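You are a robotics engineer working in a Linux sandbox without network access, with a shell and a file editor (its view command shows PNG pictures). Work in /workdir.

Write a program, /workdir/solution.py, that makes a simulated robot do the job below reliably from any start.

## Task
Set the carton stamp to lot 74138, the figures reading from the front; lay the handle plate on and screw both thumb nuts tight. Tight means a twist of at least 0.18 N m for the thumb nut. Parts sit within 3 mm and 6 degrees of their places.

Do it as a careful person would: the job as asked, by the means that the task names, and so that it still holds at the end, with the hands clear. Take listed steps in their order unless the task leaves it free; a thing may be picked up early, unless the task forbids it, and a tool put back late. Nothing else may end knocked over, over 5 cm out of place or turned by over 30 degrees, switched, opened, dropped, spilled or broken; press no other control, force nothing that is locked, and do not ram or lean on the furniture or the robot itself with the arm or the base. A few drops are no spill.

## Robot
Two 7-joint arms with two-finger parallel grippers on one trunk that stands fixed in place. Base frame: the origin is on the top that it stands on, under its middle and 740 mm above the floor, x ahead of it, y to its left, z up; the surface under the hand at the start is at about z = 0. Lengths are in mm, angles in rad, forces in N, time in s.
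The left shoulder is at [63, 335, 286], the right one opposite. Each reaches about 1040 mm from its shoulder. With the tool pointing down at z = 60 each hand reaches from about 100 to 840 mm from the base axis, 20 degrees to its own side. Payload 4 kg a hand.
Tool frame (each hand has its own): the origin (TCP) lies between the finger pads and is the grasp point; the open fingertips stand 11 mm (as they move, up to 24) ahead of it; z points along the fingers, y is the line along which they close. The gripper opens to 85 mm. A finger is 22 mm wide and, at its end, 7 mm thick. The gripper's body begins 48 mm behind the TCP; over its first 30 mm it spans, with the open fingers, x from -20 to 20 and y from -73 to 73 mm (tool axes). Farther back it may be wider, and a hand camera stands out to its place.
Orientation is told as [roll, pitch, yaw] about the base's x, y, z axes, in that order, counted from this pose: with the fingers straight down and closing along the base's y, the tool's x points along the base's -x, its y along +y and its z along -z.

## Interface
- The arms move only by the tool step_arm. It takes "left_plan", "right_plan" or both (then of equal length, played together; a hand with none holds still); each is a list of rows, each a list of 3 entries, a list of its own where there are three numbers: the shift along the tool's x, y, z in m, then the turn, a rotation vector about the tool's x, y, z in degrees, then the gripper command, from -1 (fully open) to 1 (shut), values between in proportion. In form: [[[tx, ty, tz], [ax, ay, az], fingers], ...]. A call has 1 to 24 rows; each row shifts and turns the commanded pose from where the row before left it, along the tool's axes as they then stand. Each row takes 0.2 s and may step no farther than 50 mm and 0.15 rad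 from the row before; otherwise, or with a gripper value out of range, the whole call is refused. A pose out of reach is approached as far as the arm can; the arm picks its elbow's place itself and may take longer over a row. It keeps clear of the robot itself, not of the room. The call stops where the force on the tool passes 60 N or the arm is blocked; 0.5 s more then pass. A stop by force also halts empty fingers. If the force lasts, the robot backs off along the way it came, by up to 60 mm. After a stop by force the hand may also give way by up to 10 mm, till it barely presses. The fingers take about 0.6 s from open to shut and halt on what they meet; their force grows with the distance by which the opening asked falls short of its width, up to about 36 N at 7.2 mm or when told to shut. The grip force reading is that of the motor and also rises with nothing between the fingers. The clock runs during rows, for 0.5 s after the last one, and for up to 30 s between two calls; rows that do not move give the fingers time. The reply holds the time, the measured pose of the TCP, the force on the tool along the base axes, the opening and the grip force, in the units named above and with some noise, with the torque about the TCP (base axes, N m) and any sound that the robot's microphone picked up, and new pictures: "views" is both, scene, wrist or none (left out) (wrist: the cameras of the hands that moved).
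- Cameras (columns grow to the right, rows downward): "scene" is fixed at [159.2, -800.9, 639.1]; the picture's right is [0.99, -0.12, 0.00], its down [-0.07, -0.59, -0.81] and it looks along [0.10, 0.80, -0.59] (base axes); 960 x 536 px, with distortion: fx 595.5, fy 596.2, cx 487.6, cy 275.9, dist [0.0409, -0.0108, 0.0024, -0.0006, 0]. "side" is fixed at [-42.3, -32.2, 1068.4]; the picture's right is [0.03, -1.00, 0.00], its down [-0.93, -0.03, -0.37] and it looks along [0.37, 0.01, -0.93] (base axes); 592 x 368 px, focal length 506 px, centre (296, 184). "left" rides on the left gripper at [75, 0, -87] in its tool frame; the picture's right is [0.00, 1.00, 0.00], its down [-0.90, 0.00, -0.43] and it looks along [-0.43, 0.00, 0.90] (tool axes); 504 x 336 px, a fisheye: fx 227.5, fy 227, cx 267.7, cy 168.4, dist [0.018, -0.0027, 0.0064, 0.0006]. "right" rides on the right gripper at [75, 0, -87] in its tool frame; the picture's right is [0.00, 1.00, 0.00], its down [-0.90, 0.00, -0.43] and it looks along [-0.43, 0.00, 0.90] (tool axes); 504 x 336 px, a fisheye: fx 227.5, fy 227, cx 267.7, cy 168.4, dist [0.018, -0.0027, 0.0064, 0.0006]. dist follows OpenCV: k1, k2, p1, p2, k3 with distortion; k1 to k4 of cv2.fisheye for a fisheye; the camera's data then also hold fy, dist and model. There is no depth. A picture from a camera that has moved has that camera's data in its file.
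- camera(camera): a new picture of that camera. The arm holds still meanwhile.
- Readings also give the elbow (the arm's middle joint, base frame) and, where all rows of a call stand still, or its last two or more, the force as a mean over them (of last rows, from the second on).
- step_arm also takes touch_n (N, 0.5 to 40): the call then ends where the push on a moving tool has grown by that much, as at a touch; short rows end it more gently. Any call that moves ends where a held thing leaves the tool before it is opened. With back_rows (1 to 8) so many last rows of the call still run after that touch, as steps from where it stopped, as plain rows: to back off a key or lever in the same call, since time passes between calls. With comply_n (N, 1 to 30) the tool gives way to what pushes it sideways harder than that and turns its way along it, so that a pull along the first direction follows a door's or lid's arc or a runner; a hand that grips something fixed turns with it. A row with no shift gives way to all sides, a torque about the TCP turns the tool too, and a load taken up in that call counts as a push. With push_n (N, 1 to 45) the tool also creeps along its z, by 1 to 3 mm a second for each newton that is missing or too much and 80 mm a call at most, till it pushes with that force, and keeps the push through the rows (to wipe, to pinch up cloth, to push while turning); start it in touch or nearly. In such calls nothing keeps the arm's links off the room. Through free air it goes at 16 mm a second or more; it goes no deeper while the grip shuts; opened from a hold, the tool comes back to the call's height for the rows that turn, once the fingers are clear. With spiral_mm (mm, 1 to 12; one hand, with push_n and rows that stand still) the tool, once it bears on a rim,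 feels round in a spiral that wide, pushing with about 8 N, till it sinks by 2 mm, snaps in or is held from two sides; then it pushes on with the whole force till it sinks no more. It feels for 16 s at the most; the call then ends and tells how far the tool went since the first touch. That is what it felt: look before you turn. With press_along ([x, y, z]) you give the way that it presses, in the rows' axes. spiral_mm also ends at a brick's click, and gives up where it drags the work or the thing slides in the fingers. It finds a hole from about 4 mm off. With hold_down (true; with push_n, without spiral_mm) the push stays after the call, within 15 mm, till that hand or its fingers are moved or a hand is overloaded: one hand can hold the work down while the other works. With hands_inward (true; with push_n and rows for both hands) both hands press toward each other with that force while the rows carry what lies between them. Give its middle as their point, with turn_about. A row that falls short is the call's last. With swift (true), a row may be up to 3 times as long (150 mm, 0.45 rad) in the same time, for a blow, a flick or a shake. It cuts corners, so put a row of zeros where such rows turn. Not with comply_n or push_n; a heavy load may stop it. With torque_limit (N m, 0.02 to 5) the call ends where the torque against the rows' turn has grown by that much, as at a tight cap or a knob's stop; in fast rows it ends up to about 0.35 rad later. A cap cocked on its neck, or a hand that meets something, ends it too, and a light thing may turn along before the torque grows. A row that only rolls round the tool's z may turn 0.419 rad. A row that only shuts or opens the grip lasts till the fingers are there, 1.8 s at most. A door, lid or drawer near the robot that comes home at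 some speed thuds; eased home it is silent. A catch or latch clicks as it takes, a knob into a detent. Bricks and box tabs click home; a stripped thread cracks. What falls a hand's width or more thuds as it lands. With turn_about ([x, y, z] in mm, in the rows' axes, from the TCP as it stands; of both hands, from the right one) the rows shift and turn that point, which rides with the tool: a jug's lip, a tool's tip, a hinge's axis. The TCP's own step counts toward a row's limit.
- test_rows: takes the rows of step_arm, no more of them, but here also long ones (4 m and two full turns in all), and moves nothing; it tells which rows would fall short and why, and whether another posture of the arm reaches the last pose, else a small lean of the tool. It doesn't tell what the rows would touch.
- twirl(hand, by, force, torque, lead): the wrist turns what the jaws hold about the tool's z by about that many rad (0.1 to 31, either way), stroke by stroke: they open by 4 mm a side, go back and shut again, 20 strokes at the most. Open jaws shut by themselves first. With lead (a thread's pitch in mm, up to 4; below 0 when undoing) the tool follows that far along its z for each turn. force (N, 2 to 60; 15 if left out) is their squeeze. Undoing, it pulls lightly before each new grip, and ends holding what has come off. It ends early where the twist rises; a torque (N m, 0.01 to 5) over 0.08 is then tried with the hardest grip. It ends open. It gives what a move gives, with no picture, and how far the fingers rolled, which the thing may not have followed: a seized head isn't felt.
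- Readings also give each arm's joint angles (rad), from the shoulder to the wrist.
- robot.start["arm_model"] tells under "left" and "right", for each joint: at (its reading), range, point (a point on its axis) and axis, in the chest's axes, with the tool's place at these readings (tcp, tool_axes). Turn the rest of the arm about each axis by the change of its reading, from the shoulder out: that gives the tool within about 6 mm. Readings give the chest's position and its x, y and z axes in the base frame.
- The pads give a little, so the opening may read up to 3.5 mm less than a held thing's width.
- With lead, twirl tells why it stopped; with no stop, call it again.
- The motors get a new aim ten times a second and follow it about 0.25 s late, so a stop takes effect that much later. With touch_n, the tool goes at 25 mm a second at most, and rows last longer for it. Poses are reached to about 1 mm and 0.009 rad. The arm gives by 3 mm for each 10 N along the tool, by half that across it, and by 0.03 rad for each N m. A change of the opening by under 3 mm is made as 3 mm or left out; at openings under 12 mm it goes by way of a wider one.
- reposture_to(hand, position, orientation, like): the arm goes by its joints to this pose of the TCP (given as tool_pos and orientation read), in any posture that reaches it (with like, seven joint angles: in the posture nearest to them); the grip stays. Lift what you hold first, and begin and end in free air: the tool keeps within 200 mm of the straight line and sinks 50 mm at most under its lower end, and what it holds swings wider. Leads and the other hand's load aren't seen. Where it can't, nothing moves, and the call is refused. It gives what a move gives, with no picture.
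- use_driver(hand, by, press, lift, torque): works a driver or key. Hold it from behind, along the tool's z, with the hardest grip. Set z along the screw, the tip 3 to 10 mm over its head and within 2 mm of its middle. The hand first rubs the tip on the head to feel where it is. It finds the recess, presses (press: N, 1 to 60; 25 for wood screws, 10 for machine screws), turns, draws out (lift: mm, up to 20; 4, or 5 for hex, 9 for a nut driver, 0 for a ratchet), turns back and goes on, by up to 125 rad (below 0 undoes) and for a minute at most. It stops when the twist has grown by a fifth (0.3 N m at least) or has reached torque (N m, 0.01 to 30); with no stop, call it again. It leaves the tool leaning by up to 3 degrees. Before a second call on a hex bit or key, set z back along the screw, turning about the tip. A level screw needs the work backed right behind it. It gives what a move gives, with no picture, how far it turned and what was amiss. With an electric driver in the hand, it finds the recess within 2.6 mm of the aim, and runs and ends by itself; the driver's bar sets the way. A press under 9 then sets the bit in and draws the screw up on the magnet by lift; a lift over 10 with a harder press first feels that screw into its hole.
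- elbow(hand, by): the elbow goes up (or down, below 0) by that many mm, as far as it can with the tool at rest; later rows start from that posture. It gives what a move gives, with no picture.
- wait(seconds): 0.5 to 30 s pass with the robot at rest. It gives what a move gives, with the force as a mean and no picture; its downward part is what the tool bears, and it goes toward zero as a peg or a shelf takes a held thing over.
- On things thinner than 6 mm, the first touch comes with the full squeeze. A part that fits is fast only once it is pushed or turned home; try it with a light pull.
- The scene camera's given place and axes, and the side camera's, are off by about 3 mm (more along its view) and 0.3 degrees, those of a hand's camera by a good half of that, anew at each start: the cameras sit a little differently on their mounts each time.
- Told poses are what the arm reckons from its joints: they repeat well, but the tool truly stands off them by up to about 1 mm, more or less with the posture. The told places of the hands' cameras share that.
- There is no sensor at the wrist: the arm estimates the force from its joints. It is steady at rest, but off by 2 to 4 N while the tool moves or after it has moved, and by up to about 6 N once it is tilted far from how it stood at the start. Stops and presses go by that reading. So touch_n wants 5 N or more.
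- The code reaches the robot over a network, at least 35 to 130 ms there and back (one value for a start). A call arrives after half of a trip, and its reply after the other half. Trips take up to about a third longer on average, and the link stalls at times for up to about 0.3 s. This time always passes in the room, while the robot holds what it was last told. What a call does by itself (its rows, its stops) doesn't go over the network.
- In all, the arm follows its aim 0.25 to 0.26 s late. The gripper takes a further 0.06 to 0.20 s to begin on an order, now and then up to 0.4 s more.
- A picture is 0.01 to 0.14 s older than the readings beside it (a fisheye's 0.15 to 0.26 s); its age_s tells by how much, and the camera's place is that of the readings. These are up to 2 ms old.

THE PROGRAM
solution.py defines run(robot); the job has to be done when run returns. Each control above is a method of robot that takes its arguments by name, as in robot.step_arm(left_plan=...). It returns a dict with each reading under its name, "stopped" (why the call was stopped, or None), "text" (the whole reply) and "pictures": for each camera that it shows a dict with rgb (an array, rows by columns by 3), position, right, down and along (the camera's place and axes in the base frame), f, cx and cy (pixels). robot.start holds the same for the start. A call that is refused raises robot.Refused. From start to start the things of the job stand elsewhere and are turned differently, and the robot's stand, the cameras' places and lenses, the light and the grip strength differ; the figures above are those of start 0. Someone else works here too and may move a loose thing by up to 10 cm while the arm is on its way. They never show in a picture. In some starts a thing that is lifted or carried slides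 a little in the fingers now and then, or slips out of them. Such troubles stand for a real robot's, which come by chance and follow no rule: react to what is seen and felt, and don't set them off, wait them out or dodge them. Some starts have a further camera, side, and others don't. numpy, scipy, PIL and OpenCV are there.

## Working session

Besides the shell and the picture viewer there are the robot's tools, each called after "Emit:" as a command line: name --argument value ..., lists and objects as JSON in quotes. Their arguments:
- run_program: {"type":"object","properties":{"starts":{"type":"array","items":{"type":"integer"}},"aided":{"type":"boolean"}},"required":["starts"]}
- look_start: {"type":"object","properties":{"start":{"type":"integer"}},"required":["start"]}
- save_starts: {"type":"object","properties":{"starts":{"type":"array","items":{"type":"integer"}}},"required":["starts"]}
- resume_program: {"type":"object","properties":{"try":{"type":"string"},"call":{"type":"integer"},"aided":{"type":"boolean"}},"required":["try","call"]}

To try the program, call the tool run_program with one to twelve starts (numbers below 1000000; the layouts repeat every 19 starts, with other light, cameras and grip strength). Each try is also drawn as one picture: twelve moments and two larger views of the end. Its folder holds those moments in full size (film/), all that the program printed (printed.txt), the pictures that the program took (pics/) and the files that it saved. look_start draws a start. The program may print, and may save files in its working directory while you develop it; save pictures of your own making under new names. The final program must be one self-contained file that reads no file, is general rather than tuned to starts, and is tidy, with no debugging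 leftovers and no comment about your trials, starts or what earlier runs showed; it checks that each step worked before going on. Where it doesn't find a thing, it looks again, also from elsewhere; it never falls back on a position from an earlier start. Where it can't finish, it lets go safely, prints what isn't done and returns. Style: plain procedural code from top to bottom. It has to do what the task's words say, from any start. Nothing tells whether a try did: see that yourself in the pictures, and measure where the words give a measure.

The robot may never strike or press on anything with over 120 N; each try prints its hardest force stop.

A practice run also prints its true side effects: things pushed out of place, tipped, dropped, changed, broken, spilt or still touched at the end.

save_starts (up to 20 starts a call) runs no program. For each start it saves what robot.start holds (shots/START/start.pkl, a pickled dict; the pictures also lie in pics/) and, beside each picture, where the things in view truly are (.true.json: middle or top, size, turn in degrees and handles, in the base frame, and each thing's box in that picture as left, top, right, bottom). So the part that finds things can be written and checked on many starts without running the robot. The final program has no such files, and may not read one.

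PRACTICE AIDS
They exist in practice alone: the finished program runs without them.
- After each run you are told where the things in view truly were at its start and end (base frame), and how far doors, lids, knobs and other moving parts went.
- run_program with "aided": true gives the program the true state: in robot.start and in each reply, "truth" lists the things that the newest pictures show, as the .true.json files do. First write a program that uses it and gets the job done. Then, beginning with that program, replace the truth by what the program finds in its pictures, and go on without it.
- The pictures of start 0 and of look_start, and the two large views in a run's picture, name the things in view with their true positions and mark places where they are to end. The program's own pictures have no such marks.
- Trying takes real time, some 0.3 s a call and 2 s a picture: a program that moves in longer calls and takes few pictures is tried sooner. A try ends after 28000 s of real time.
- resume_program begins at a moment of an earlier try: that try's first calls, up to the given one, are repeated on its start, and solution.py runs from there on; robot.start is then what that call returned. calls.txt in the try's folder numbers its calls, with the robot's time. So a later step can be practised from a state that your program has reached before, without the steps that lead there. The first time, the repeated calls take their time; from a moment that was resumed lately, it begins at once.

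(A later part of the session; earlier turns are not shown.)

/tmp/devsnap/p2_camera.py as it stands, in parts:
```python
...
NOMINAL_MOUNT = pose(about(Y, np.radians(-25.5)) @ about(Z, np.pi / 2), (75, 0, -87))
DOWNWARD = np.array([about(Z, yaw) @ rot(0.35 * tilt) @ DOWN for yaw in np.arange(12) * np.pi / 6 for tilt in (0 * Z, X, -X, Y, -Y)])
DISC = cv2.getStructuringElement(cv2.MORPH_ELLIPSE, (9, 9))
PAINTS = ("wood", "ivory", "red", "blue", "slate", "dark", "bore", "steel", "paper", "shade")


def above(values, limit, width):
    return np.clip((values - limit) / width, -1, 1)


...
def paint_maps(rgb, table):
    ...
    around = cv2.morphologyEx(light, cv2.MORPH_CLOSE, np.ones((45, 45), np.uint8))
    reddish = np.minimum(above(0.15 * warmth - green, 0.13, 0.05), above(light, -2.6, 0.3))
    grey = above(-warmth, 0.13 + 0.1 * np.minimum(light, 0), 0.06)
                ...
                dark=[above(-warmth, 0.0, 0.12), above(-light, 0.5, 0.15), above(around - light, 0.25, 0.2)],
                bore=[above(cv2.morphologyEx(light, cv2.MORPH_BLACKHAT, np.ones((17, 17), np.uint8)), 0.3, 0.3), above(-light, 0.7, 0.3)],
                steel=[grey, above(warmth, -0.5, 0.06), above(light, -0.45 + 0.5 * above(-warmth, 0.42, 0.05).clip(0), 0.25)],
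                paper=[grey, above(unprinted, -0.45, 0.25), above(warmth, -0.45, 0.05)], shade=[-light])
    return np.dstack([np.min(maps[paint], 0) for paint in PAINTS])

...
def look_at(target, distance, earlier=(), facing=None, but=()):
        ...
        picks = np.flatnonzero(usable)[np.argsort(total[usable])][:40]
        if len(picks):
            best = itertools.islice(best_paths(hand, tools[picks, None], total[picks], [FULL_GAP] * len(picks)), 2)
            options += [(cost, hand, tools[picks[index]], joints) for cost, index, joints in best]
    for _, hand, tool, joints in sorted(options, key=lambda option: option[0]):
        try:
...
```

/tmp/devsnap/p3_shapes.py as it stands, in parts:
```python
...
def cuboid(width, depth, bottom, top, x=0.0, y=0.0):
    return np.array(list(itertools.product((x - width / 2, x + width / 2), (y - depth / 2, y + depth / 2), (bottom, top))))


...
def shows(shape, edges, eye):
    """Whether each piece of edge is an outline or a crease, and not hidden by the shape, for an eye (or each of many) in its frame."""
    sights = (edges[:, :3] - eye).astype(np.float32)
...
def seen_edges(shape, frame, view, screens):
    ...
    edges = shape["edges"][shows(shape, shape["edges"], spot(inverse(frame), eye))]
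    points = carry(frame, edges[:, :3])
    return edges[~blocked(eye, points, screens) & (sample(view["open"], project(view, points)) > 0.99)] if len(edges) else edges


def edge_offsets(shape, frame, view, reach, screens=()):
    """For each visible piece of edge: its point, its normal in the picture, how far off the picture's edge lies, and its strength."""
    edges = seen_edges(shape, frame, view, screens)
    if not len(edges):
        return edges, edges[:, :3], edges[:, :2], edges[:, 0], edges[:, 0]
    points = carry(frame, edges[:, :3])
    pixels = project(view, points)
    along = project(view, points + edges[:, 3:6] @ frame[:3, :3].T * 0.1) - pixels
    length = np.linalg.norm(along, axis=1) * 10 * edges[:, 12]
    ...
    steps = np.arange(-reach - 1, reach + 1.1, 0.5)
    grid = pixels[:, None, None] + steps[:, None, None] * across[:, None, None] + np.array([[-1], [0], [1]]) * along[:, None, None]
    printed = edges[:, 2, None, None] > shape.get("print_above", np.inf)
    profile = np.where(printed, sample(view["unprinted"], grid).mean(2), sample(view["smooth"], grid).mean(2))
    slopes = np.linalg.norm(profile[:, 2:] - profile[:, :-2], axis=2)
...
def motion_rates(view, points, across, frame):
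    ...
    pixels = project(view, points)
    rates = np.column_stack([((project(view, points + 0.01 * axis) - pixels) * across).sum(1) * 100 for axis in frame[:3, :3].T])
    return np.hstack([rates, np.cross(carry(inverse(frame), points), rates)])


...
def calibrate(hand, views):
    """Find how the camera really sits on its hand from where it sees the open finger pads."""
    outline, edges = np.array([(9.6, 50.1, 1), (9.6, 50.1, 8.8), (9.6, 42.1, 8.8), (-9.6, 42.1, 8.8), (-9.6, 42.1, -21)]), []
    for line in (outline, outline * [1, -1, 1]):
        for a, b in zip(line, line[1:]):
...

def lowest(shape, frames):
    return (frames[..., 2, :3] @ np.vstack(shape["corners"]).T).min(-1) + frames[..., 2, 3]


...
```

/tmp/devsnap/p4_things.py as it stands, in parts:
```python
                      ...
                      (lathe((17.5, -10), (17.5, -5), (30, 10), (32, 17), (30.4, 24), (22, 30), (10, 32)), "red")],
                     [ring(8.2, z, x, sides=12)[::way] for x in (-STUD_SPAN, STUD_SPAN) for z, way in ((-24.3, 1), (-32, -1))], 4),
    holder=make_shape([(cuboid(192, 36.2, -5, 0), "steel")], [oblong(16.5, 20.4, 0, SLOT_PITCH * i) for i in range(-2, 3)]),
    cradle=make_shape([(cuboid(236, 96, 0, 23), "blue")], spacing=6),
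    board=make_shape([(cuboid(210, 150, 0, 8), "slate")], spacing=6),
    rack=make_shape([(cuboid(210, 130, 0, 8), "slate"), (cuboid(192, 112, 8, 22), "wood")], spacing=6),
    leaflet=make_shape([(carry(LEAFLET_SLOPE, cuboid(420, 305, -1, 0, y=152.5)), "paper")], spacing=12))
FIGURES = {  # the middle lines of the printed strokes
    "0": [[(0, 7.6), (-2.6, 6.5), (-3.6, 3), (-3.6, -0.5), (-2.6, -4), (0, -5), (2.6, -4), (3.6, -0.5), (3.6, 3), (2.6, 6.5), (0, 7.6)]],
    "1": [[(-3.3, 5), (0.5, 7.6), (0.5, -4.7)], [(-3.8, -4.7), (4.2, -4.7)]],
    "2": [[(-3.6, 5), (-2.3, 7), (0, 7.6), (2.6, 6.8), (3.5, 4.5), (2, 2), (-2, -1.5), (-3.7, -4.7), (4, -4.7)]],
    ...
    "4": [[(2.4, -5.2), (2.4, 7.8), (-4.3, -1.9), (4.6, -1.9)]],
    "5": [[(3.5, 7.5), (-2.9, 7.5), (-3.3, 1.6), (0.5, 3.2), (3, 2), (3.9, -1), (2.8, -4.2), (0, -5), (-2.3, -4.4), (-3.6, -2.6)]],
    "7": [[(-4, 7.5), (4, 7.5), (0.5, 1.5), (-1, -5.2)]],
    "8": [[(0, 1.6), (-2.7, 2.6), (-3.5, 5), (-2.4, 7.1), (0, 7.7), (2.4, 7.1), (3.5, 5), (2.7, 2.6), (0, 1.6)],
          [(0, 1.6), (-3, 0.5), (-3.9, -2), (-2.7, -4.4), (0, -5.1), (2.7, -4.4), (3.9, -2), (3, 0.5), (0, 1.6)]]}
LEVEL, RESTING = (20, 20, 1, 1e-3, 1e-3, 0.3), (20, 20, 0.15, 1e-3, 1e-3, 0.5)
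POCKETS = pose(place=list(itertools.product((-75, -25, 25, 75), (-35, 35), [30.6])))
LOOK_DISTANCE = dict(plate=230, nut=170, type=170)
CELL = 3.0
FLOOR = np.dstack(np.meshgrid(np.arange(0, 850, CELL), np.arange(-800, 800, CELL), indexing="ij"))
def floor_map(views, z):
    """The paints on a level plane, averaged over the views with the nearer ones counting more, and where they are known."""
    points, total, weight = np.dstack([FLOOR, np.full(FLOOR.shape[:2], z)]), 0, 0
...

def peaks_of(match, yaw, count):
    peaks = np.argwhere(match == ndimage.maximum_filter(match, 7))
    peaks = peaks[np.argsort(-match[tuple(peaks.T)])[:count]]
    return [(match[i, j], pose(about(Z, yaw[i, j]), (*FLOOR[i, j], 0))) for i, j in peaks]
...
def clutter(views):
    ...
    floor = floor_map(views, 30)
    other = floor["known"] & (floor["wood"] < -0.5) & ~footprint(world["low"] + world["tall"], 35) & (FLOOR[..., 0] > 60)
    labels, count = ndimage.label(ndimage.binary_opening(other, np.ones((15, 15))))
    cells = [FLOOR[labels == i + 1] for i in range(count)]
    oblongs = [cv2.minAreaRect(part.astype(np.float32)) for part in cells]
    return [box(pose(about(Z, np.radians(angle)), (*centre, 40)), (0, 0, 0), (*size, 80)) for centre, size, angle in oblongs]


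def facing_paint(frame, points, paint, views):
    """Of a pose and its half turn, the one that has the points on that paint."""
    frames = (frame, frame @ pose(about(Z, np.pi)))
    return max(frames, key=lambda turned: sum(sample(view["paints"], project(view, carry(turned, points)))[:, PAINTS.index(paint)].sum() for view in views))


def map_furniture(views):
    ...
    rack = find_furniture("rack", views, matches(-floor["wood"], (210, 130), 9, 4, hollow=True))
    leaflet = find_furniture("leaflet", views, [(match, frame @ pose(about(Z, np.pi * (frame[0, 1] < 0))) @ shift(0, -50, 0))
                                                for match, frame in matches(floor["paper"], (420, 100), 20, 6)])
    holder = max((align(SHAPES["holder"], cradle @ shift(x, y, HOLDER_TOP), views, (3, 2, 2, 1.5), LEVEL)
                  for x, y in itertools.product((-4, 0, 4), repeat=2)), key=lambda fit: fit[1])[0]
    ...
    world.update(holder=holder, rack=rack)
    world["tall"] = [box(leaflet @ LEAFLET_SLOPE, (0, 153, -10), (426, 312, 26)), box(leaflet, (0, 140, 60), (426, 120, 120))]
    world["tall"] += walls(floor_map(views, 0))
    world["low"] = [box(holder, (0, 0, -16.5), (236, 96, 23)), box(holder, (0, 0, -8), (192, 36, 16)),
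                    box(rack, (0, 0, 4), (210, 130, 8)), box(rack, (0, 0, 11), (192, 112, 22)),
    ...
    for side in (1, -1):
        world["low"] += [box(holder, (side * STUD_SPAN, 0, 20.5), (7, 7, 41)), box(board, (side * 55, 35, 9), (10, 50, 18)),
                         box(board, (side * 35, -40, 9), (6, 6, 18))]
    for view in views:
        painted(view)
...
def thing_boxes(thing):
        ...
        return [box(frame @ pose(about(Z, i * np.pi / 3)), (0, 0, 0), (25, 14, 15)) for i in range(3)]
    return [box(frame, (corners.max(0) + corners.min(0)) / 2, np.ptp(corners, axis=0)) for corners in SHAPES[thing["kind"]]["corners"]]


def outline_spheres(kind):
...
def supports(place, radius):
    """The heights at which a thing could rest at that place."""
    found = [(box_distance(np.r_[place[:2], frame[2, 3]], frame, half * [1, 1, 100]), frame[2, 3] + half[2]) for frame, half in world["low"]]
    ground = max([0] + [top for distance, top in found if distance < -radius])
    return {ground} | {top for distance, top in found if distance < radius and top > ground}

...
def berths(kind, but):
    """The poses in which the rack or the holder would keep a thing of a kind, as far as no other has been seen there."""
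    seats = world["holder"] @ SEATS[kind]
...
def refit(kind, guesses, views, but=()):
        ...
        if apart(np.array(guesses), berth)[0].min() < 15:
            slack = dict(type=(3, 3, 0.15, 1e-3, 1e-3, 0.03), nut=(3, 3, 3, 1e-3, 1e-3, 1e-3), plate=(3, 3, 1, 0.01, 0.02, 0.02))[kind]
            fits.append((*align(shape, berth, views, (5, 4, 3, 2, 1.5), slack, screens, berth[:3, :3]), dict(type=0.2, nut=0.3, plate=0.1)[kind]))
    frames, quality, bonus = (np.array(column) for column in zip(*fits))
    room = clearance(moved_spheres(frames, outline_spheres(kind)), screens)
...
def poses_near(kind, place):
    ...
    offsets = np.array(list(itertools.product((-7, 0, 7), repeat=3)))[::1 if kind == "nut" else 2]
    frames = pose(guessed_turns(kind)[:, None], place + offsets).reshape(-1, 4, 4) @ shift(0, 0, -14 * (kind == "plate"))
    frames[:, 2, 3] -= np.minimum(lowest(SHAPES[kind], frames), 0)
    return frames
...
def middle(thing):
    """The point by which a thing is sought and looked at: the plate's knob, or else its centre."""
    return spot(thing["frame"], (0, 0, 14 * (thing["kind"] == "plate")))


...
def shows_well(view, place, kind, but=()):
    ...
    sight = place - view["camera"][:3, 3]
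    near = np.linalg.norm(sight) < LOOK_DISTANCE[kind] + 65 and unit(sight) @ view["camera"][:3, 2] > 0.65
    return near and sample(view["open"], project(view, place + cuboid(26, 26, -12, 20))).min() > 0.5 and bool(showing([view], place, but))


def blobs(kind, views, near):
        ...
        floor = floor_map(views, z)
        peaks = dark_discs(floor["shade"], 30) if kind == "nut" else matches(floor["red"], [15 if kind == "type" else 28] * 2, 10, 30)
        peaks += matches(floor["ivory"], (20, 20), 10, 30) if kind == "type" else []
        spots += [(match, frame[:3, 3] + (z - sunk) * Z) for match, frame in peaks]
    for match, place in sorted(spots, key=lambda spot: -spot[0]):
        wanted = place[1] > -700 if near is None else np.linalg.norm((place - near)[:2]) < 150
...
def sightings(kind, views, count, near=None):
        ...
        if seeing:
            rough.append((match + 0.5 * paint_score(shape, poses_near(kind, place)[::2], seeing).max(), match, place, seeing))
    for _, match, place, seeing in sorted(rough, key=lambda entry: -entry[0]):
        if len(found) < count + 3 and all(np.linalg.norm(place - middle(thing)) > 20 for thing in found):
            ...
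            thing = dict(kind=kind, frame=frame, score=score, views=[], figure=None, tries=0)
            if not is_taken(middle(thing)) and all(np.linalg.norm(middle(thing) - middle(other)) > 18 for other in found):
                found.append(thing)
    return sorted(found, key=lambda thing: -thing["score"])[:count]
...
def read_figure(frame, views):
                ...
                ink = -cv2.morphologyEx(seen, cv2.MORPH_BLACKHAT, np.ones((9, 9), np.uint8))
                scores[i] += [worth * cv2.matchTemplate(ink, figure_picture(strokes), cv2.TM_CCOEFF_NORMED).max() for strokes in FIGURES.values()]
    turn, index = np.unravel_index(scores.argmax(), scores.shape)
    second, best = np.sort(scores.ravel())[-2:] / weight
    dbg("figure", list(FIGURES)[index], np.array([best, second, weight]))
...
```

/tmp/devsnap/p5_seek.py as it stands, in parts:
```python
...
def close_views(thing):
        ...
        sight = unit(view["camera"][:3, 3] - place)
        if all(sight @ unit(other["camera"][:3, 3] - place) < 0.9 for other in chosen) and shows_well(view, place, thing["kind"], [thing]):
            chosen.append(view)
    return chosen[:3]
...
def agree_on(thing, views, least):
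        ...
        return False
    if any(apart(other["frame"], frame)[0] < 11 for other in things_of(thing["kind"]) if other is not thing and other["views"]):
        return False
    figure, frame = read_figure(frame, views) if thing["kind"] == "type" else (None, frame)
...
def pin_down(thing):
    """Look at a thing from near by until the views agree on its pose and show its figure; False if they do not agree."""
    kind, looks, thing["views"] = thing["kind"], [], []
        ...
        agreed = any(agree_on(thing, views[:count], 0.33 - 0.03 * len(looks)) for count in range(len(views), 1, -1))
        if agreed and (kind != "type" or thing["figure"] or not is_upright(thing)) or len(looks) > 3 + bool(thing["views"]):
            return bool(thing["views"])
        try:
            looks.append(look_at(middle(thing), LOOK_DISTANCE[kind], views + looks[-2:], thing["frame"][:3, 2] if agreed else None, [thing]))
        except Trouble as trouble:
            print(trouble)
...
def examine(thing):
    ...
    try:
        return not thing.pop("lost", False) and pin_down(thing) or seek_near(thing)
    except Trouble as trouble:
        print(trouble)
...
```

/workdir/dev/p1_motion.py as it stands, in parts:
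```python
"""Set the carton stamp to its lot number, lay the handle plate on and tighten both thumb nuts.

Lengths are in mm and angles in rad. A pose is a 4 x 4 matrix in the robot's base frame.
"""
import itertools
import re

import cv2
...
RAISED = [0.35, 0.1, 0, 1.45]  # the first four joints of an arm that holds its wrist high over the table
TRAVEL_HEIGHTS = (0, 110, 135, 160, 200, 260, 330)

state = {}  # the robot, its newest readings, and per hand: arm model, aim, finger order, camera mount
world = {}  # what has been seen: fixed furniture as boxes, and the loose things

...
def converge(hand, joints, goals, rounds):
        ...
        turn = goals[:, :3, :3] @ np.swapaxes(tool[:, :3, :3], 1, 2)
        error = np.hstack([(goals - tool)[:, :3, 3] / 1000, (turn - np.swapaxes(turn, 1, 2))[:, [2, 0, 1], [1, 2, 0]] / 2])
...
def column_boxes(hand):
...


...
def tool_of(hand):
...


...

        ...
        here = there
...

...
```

```bash
cd /workdir && cat > /tmp/tidy1.py <<'EOF'
def sub(path, old, new):
    s=open(path).read(); assert s.count(old)==1,(path,old,s.count(old)); open(path,'w').write(s.replace(old,new))
P='dev/p1_motion.py'
sub(P,'''"""Set the carton stamp to its lot number, lay the handle plate on and tighten both thumb nuts.

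Lengths''','''"""Set the carton stamp to its lot number, lay the handle plate on and tighten both thumb nuts.

The hand cameras find the furniture and the loose parts by fitting their shapes to the pictures. A part that cannot
be taken straight to its seat is first stood upright on a free part of the table. Each part is looked at before it
is grasped, in the hand, and in its seat.

Lengths''')
sub(P,'''        error = np.hstack([(goals - tool)[:, :3, 3] / 1000, (turn - np.swapaxes(turn, 1, 2))[:, [2, 0, 1], [1, 2, 0]] / 2])
''','''        skew = (turn - np.swapaxes(turn, 1, 2)) / 2
        error = np.hstack([(goals - tool)[:, :3, 3] / 1000, skew[:, [2, 0, 1], [1, 2, 0]]])
''')
sub(P,'''    return [box(pose(about(Z, i * np.pi / 4), foot), (0, 0, 170), (98, 41, 340)) for i in range(4)] + [box(shift(*foot), (0, 0, 285), (98, 130, 110))]
''','''    column = [box(pose(about(Z, i * np.pi / 4), foot), (0, 0, 170), (98, 41, 340)) for i in range(4)]
    return column + [box(shift(*foot), (0, 0, 285), (98, 130, 110))]
''')
sub(P,'''    readings = state["readings"]
    return pose(Rotation.from_euler("xyz", readings[hand + "_orientation"]).as_matrix() @ DOWN, readings[hand + "_tool_pos"])
''','''    turn = Rotation.from_euler("xyz", state["readings"][hand + "_orientation"]).as_matrix()
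    return pose(turn @ DOWN, state["readings"][hand + "_tool_pos"])
''')
sub(P,'''    return (gaps > np.minimum(gaps[0] - 3 + np.arange(len(gaps)), 20)).all() and tools[:, 2, 3].min() > min(tools[0, 2, 3] - 1, 130)
''','''    stays_high = tools[:, 2, 3].min() > min(tools[0, 2, 3] - 1, 130)
    return stays_high and (gaps > np.minimum(gaps[0] - 3 + np.arange(len(gaps)), 20)).all()
''')
sub(P,'''    """Whether the hand and its load keep well off everything on a way; only over its two ends may they be as near as there."""''',
'''    """Whether the hand and its load keep well off everything on a way; toward its ends they may come nearer."""''')
sub(P,'''    gone = np.r_[0, np.cumsum(np.linalg.norm(np.diff(way[:, :2, 3], axis=0), axis=1) + 60 * apart(way[:-1], way[1:])[1])]
''','''    sideways = np.linalg.norm(np.diff(way[:, :2, 3], axis=0), axis=1) + 60 * apart(way[:-1], way[1:])[1]
    gone = np.r_[0, np.cumsum(sideways)]
''')
sub(P,'''    for first, height, share in ((110, 170, 0), (170, 260, 0), (110, 200, 0.25), (110, 260, 0.5), (170, 260, 0.5), (110, 330, 1)):
''','''    for first, height, share in RETREATS:
''')
sub(P,'''TRAVEL_HEIGHTS = (0, 110, 135, 160, 200, 260, 330)
''','''TRAVEL_HEIGHTS = (0, 110, 135, 160, 200, 260, 330)
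RETREATS = (  # a first height, a last height, and the share of the way to the table's middle
    (110, 170, 0), (170, 260, 0), (110, 200, 0.25), (110, 260, 0.5), (170, 260, 0.5), (110, 330, 1))
''')
sub(P,'''    return any(swing_is_clear(hand, np.r_[high[:4], end[4:]], end) for end, _ in retreats(hand, joints, gap) for high in (RAISED, REST))
''','''    return any(swing_is_clear(hand, np.r_[high[:4], end[4:]], end)
               for end, _ in retreats(hand, joints, gap) for high in (RAISED, REST))
''')
sub(P,'''    """A retreat and the postures to swing through from there to that of another retreat, trying one kind of detour first."""''',
'''    """A retreat, and the postures to swing through from there toward a new one; the given detour is tried first."""''')
sub(P,'''        between = [[], [np.r_[RAISED, 0, 1.3, (start[6] + end[6]) / 2]], [np.r_[RAISED, start[4:]], np.r_[RAISED, end[4:]]],
                   [np.r_''','''        between = [[], [np.r_[RAISED, 0, 1.3, (start[6] + end[6]) / 2]],
                   [np.r_[RAISED, start[4:]], np.r_[RAISED, end[4:]]],
                   [np.r_''')
sub(P,'''        if keeps_clear(hand, way, gap, load) and trace(hand, joints[None], np.concatenate([way, route(path)])[None])[0][0] > 0.03:
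''','''        whole = np.concatenate([way, route(path)])
        if keeps_clear(hand, way, gap, load) and trace(hand, joints[None], whole[None])[0][0] > 0.03:
''')
sub(P,'''    """Of equally long paths, those that the arm can enter and follow, the cheapest first: cost, index and first posture."""
''','''    """Of equally long paths, those that the arm can enter and follow, the cheapest first: cost, index and posture."""
    if not len(paths):
        return
''')
sub(P,'''        state[hand] = dict(arm=arm_model(robot.start, hand), aim=tool_of(hand), grip=-1.0, thing=None, load=NO_LOAD, mount=NOMINAL_MOUNT)
''','''        state[hand] = dict(arm=arm_model(robot.start, hand), aim=tool_of(hand), grip=-1.0,
                           thing=None, load=NO_LOAD, mount=NOMINAL_MOUNT)
''')
sub(P,'''def rows_along(hand, path, stride):
''','''def row_between(hand, here, there):
    step = inverse(here) @ there
    return [(step[:3, 3] / 1000).tolist(), np.degrees(rotvec(step[:3, :3])).tolist(), state[hand]["grip"]]


def rows_along(hand, path, stride):
''')
sub(P,'''            step = inverse(here) @ there
            rows.append([(step[:3, 3] / 1000).tolist(), np.degrees(rotvec(step[:3, :3])).tolist(), state[hand]["grip"]])
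            reached''','''            rows.append(row_between(hand, here, there))
            reached''')
sub(P,'''    rows, here = [], state[hand]["aim"]
    for there in path[np.unique(np.linspace(0, len(path) - 1, 24).round().astype(int))]:
        step = inverse(here) @ there
        rows.append([(step[:3, 3] / 1000).tolist(), np.degrees(rotvec(step[:3, :3])).tolist(), state[hand]["grip"]])
        here = there
''','''    stops = [state[hand]["aim"], *path[np.unique(np.linspace(0, len(path) - 1, 24).round().astype(int))]]
    rows = [row_between(hand, here, there) for here, there in zip(stops, stops[1:])]
''')
sub(P,'''def begin(robot):
''','''def begin(robot):
    """Note the robot's start, with nothing known of the table yet."""
''')

P='dev/p2_camera.py'
sub(P,'''DOWNWARD = np.array([about(Z, yaw) @ rot(0.35 * tilt) @ DOWN for yaw in np.arange(12) * np.pi / 6 for tilt in (0 * Z, X, -X, Y, -Y)])
''','''DOWNWARD = np.array([about(Z, yaw) @ rot(0.35 * tilt) @ DOWN
                     for yaw in np.arange(12) * np.pi / 6 for tilt in (0 * Z, X, -X, Y, -Y)])
''')
sub(P,'''    reddish = np.minimum(''','''    hollow = cv2.morphologyEx(light, cv2.MORPH_BLACKHAT, np.ones((17, 17), np.uint8))
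    reddish = np.minimum(''')
sub(P,'''                bore=[above(cv2.morphologyEx(light, cv2.MORPH_BLACKHAT, np.ones((17, 17), np.uint8)), 0.3, 0.3), above(-light, 0.7, 0.3)],
                steel=[grey, above(warmth, -0.5, 0.06), above(light, -0.45 + 0.5 * above(-warmth, 0.42, 0.05).clip(0), 0.25)],
                paper=[grey, above(unprinted, -0.45, 0.25), above(warmth, -0.45, 0.05)], shade=[-light])
''','''                bore=[above(hollow, 0.3, 0.3), above(-light, 0.7, 0.3)],
                steel=[grey, above(warmth, -0.5, 0.06),
                       above(light, -0.45 + 0.5 * above(-warmth, 0.42, 0.05).clip(0), 0.25)],
                paper=[grey, above(unprinted, -0.45, 0.25), above(warmth, -0.45, 0.05)],
                shade=[-light])
''')
sub(P,'''        if len(picks):
            best = itertools.islice(best_paths(hand, tools[picks, None], total[picks], [FULL_GAP] * len(picks)), 2)
            options += [(cost, hand, tools[picks[index]], joints) for cost, index, joints in best]
''','''        best = itertools.islice(best_paths(hand, tools[picks, None], total[picks], [FULL_GAP] * len(picks)), 2)
        options += [(cost, hand, tools[picks[index]], joints) for cost, index, joints in best]
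''')
sub(P,'''def above(values, limit, width):
''','''def above(values, limit, width):
    """A soft comparison with a limit, from -1 to 1."""
''')

P='dev/p3_shapes.py'
sub(P,'''    return np.array(list(itertools.product((x - width / 2, x + width / 2), (y - depth / 2, y + depth / 2), (bottom, top))))
''','''    return np.array(list(itertools.product((-width / 2, width / 2), (-depth / 2, depth / 2), (bottom, top)))) + (x, y, 0)
'''.replace('''    return np.array(list(itertools.product((-width / 2, width / 2), (-depth / 2, depth / 2), (bottom, top)))) + (x, y, 0)
''','''    corners = itertools.product((x - width / 2, x + width / 2), (y - depth / 2, y + depth / 2), (bottom, top))
    return np.array(list(corners))
'''))
sub(P,'''    """Whether each piece of edge is an outline or a crease, and not hidden by the shape, for an eye (or each of many) in its frame."""''',
'''    """Whether an eye (or each of many) in the shape's frame sees each piece of edge as an outline or a crease."""''')
sub(P,'''    points = carry(frame, edges[:, :3])
    return edges[~blocked(eye, points, screens) & (sample(view["open"], project(view, points)) > 0.99)] if len(edges) else edges
''','''    if not len(edges):
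        return edges
    points = carry(frame, edges[:, :3])
    return edges[~blocked(eye, points, screens) & (sample(view["open"], project(view, points)) > 0.99)]
''')
sub(P,'''    """For each visible piece of edge: its point, its normal in the picture, how far off the picture's edge lies, and its strength."""''',
'''    """The visible pieces of edge, their points and normals, and the offset and strength of the picture's edges."""''')
sub(P,'''    grid = pixels[:, None, None] + steps[:, None, None] * across[:, None, None] + np.array([[-1], [0], [1]]) * along[:, None, None]
''','''    grid = pixels[:, None, None] + steps[:, None, None] * across[:, None, None]
    grid = grid + np.array([[-1], [0], [1]]) * along[:, None, None]
''')
sub(P,'''    rates = np.column_stack([((project(view, points + 0.01 * axis) - pixels) * across).sum(1) * 100 for axis in frame[:3, :3].T])
''','''    rates = np.column_stack([((project(view, points + 0.01 * axis) - pixels) * across).sum(1) * 100
                             for axis in frame[:3, :3].T])
''')
sub(P,'''    outline, edges = np.array([(9.6, 50.1, 1), (9.6, 50.1, 8.8), (9.6, 42.1, 8.8), (-9.6, 42.1, 8.8), (-9.6, 42.1, -21)]), []
''','''    outline = np.array([(9.6, 50.1, 1), (9.6, 50.1, 8.8), (9.6, 42.1, 8.8), (-9.6, 42.1, 8.8), (-9.6, 42.1, -21)])
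    edges = []
''')
sub(P,'''def lowest(shape, frames):
''','''def lowest(shape, frames):
    """The height of a shape's lowest corner in each pose."""
''')

P='dev/p4_things.py'
sub(P,'''                     [ring(8.2, z, x, sides=12)[::way] for x in (-STUD_SPAN, STUD_SPAN) for z, way in ((-24.3, 1), (-32, -1))], 4),
    holder=make_shape([(cuboid(192, 36.2, -5, 0), "steel")], [oblong(16.5, 20.4, 0, SLOT_PITCH * i) for i in range(-2, 3)]),
''','''                     [ring(8.2, z, x, sides=12)[::way]
                      for x in (-STUD_SPAN, STUD_SPAN) for z, way in ((-24.3, 1), (-32, -1))], spacing=4),
    holder=make_shape([(cuboid(192, 36.2, -5, 0), "steel")],
                      [oblong(16.5, 20.4, 0, SLOT_PITCH * i) for i in range(-2, 3)]),
''')
sub(P,'''(-2.6, -4), (0, -5), (2.6, -4), (3.6, -0.5), (3.6, 3)''','''(-2.6, -4), (0, -5),
           (2.6, -4), (3.6, -0.5), (3.6, 3)''')
sub(P,'''(3, 2), (3.9, -1), (2.8, -4.2), (0, -5)''','''(3, 2), (3.9, -1),
           (2.8, -4.2), (0, -5)''')
sub(P,'''LEVEL, RESTING = (20, 20, 1, 1e-3, 1e-3, 0.3), (20, 20, 0.15, 1e-3, 1e-3, 0.5)
POCKETS = pose(place=list(itertools.product((-75, -25, 25, 75), (-35, 35), [30.6])))
''','''LEVEL, RESTING = (20, 20, 1, 1e-3, 1e-3, 0.3), (20, 20, 0.15, 1e-3, 1e-3, 0.5)  # slacks for fitting
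BERTHED = dict(type=(3, 3, 0.15, 1e-3, 1e-3, 0.03), nut=(3, 3, 3, 1e-3, 1e-3, 1e-3), plate=(3, 3, 1, 0.01, 0.02, 0.02))
POCKETS = pose(place=list(itertools.product((-75, -25, 25, 75), (-35, 35), [30.6])))  # in the rack's frame
''')
sub(P,'''    """The paints on a level plane, averaged over the views with the nearer ones counting more, and where they are known."""''',
'''    """The paints on a level plane and where they are known; the nearer views count more."""''')
sub(P,'''def peaks_of(match, yaw, count):
''','''def peaks_of(match, yaw, count):
    """So many of the best local peaks of a map, each with its pose."""
''')
sub(P,'''    other = floor["known"] & (floor["wood"] < -0.5) & ~footprint(world["low"] + world["tall"], 35) & (FLOOR[..., 0] > 60)
''','''    unmapped = ~footprint(world["low"] + world["tall"], 35) & (FLOOR[..., 0] > 60)
    other = floor["known"] & (floor["wood"] < -0.5) & unmapped
''')
sub(P,'''    return [box(pose(about(Z, np.radians(angle)), (*centre, 40)), (0, 0, 0), (*size, 80)) for centre, size, angle in oblongs]
''','''    return [box(pose(about(Z, np.radians(angle)), (*centre, 40)), (0, 0, 0), (*size, 80))
            for centre, size, angle in oblongs]
''')
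sub(P,'''    frames = (frame, frame @ pose(about(Z, np.pi)))
    return max(frames, key=lambda turned: sum(sample(view["paints"], project(view, carry(turned, points)))[:, PAINTS.index(paint)].sum() for view in views))
''','''    frames = np.array([frame, frame @ pose(about(Z, np.pi))])
    seen = sum(sample(view["paints"], project(view, carry(frames, points))) for view in views)
    return frames[seen[..., PAINTS.index(paint)].sum(1).argmax()]
''')
sub(P,'''    leaflet = find_furniture("leaflet", views, [(match, frame @ pose(about(Z, np.pi * (frame[0, 1] < 0))) @ shift(0, -50, 0))
                                                for match, frame in matches(floor["paper"], (420, 100), 20, 6)])
''','''    sheets = [(match, frame @ pose(about(Z, np.pi * (frame[0, 1] < 0))) @ shift(0, -50, 0))
              for match, frame in matches(floor["paper"], (420, 100), 20, 6)]
    leaflet = find_furniture("leaflet", views, sheets)
''')
sub(P,'''    world["tall"] = [box(leaflet @ LEAFLET_SLOPE, (0, 153, -10), (426, 312, 26)), box(leaflet, (0, 140, 60), (426, 120, 120))]
    world["tall"] += walls(floor_map(views, 0))
''','''    world["tall"] = [box(leaflet @ LEAFLET_SLOPE, (0, 153, -10), (426, 312, 26)),
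                     box(leaflet, (0, 140, 60), (426, 120, 120)), *walls(floor_map(views, 0))]
''')
sub(P,'''        world["low"] += [box(holder, (side * STUD_SPAN, 0, 20.5), (7, 7, 41)), box(board, (side * 55, 35, 9), (10, 50, 18)),
                         box(board, (side * 35, -40, 9), (6, 6, 18))]
''','''        world["low"] += [box(holder, (side * STUD_SPAN, 0, 20.5), (7, 7, 41)),
                         box(board, (side * 55, 35, 9), (10, 50, 18)), box(board, (side * 35, -40, 9), (6, 6, 18))]
''')
sub(P,'''    return [box(frame, (corners.max(0) + corners.min(0)) / 2, np.ptp(corners, axis=0)) for corners in SHAPES[thing["kind"]]["corners"]]
''','''    return [box(frame, (corners.max(0) + corners.min(0)) / 2, np.ptp(corners, axis=0))
            for corners in SHAPES[thing["kind"]]["corners"]]
''')
sub(P,'''    found = [(box_distance(np.r_[place[:2], frame[2, 3]], frame, half * [1, 1, 100]), frame[2, 3] + half[2]) for frame, half in world["low"]]
''','''    found = [(box_distance(np.r_[place[:2], frame[2, 3]], frame, half * [1, 1, 100]), frame[2, 3] + half[2])
             for frame, half in world["low"]]
''')
sub(P,'''    """The poses in which the rack or the holder would keep a thing of a kind, as far as no other has been seen there."""''',
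'''    """The poses in which the rack or the holder would keep a thing of a kind, but for those that are taken."""''')
sub(P,'''            slack = dict(type=(3, 3, 0.15, 1e-3, 1e-3, 0.03), nut=(3, 3, 3, 1e-3, 1e-3, 1e-3), plate=(3, 3, 1, 0.01, 0.02, 0.02))[kind]
            fits.append((*align(shape, berth, views, (5, 4, 3, 2, 1.5), slack, screens, berth[:3, :3]), dict(type=0.2, nut=0.3, plate=0.1)[kind]))
''','''            fit = align(shape, berth, views, (5, 4, 3, 2, 1.5), BERTHED[kind], screens, berth[:3, :3])
            fits.append((*fit, dict(type=0.2, nut=0.3, plate=0.1)[kind]))
''')
sub(P,'''    frames = pose(guessed_turns(kind)[:, None], place + offsets).reshape(-1, 4, 4) @ shift(0, 0, -14 * (kind == "plate"))
''','''    frames = pose(guessed_turns(kind)[:, None], place + offsets).reshape(-1, 4, 4) @ shift(0, 0, -MIDDLE[kind])
''')
sub(P,'''    return spot(thing["frame"], (0, 0, 14 * (thing["kind"] == "plate")))
''','''    return spot(thing["frame"], (0, 0, MIDDLE[thing["kind"]]))
''')
sub(P,'''LOOK_DISTANCE = dict(plate=230, nut=170, type=170)
''','''MIDDLE = dict(plate=14, nut=0, type=0)
LOOK_DISTANCE = dict(plate=230, nut=170, type=170)
''')
sub(P,'''    near = np.linalg.norm(sight) < LOOK_DISTANCE[kind] + 65 and unit(sight) @ view["camera"][:3, 2] > 0.65
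    return near and sample(view["open"], project(view, place + cuboid(26, 26, -12, 20))).min() > 0.5 and bool(showing([view], place, but))
''','''    return (np.linalg.norm(sight) < LOOK_DISTANCE[kind] + 65 and unit(sight) @ view["camera"][:3, 2] > 0.65
            and sample(view["open"], project(view, place + cuboid(26, 26, -12, 20))).min() > 0.5
            and bool(showing([view], place, but)))
''')
sub(P,'''        peaks = dark_discs(floor["shade"], 30) if kind == "nut" else matches(floor["red"], [15 if kind == "type" else 28] * 2, 10, 30)
        peaks += matches(floor["ivory"], (20, 20), 10, 30) if kind == "type" else []
''','''        if kind == "nut":
            peaks = dark_discs(floor["shade"], 30)
        elif kind == "plate":
            peaks = matches(floor["red"], (28, 28), 10, 30)
        else:
            peaks = matches(floor["red"], (15, 15), 10, 30) + matches(floor["ivory"], (20, 20), 10, 30)
''')
sub(P,'''sorted(spots, key=lambda spot: -spot[0])''','''sorted(spots, key=lambda entry: -entry[0])''')
sub(P,'''            rough.append((match + 0.5 * paint_score(shape, poses_near(kind, place)[::2], seeing).max(), match, place, seeing))
''','''            paint = paint_score(shape, poses_near(kind, place)[::2], seeing).max()
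            rough.append((match + 0.5 * paint, match, place, seeing))
''')
sub(P,'''            if not is_taken(middle(thing)) and all(np.linalg.norm(middle(thing) - middle(other)) > 18 for other in found):
''','''            is_new = all(np.linalg.norm(middle(thing) - middle(other)) > 18 for other in found)
            if is_new and not is_taken(middle(thing)):
''')
sub(P,'''                scores[i] += [worth * cv2.matchTemplate(ink, figure_picture(strokes), cv2.TM_CCOEFF_NORMED).max() for strokes in FIGURES.values()]
''','''                scores[i] += [worth * cv2.matchTemplate(ink, figure_picture(strokes), cv2.TM_CCOEFF_NORMED).max()
                              for strokes in FIGURES.values()]
''')

P='dev/p5_seek.py'
sub(P,'''        if all(sight @ unit(other["camera"][:3, 3] - place) < 0.9 for other in chosen) and shows_well(view, place, thing["kind"], [thing]):
''','''        is_new = all(sight @ unit(other["camera"][:3, 3] - place) < 0.9 for other in chosen)
        if is_new and shows_well(view, place, thing["kind"], [thing]):
''')
sub(P,'''    if any(apart(other["frame"], frame)[0] < 11 for other in things_of(thing["kind"]) if other is not thing and other["views"]):
''','''    others = [other for other in things_of(thing["kind"]) if other is not thing and other["views"]]
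    if any(apart(other["frame"], frame)[0] < 11 for other in others):
''')
sub(P,'''    """Look at a thing from near by until the views agree on its pose and show its figure; False if they do not agree."""''',
'''    """Look at a thing from near by until the views agree on its pose and show its figure; False if they never agree."""''')
sub(P,'''        if agreed and (kind != "type" or thing["figure"] or not is_upright(thing)) or len(looks) > 3 + bool(thing["views"]):
            return bool(thing["views"])
        try:
            looks.append(look_at(middle(thing), LOOK_DISTANCE[kind], views + looks[-2:], thing["frame"][:3, 2] if agreed else None, [thing]))
''','''        unread = kind == "type" and is_upright(thing) and not thing["figure"]
        if (agreed and not unread) or len(looks) > 3 + bool(thing["views"]):
            return bool(thing["views"])
        try:
            facing = thing["frame"][:3, 2] if agreed else None
            looks.append(look_at(middle(thing), LOOK_DISTANCE[kind], views + looks[-2:], facing, [thing]))
''')
sub(P,'''        return not thing.pop("lost", False) and pin_down(thing) or seek_near(thing)
''','''        return (not thing.pop("lost", False) and pin_down(thing)) or seek_near(thing)
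''')
EOF
python /tmp/tidy1.py && ./build.sh && python -c "
import ast;ast.parse(open('/workdir/solution.py').read())"; grep -n "STUD_TOP" solution.py
```

```text
981:SLOT_PITCH, STUD_SPAN, HOLDER_TOP, STUD_TOP = 21.0, 80.0, 28.0, 69.0
```

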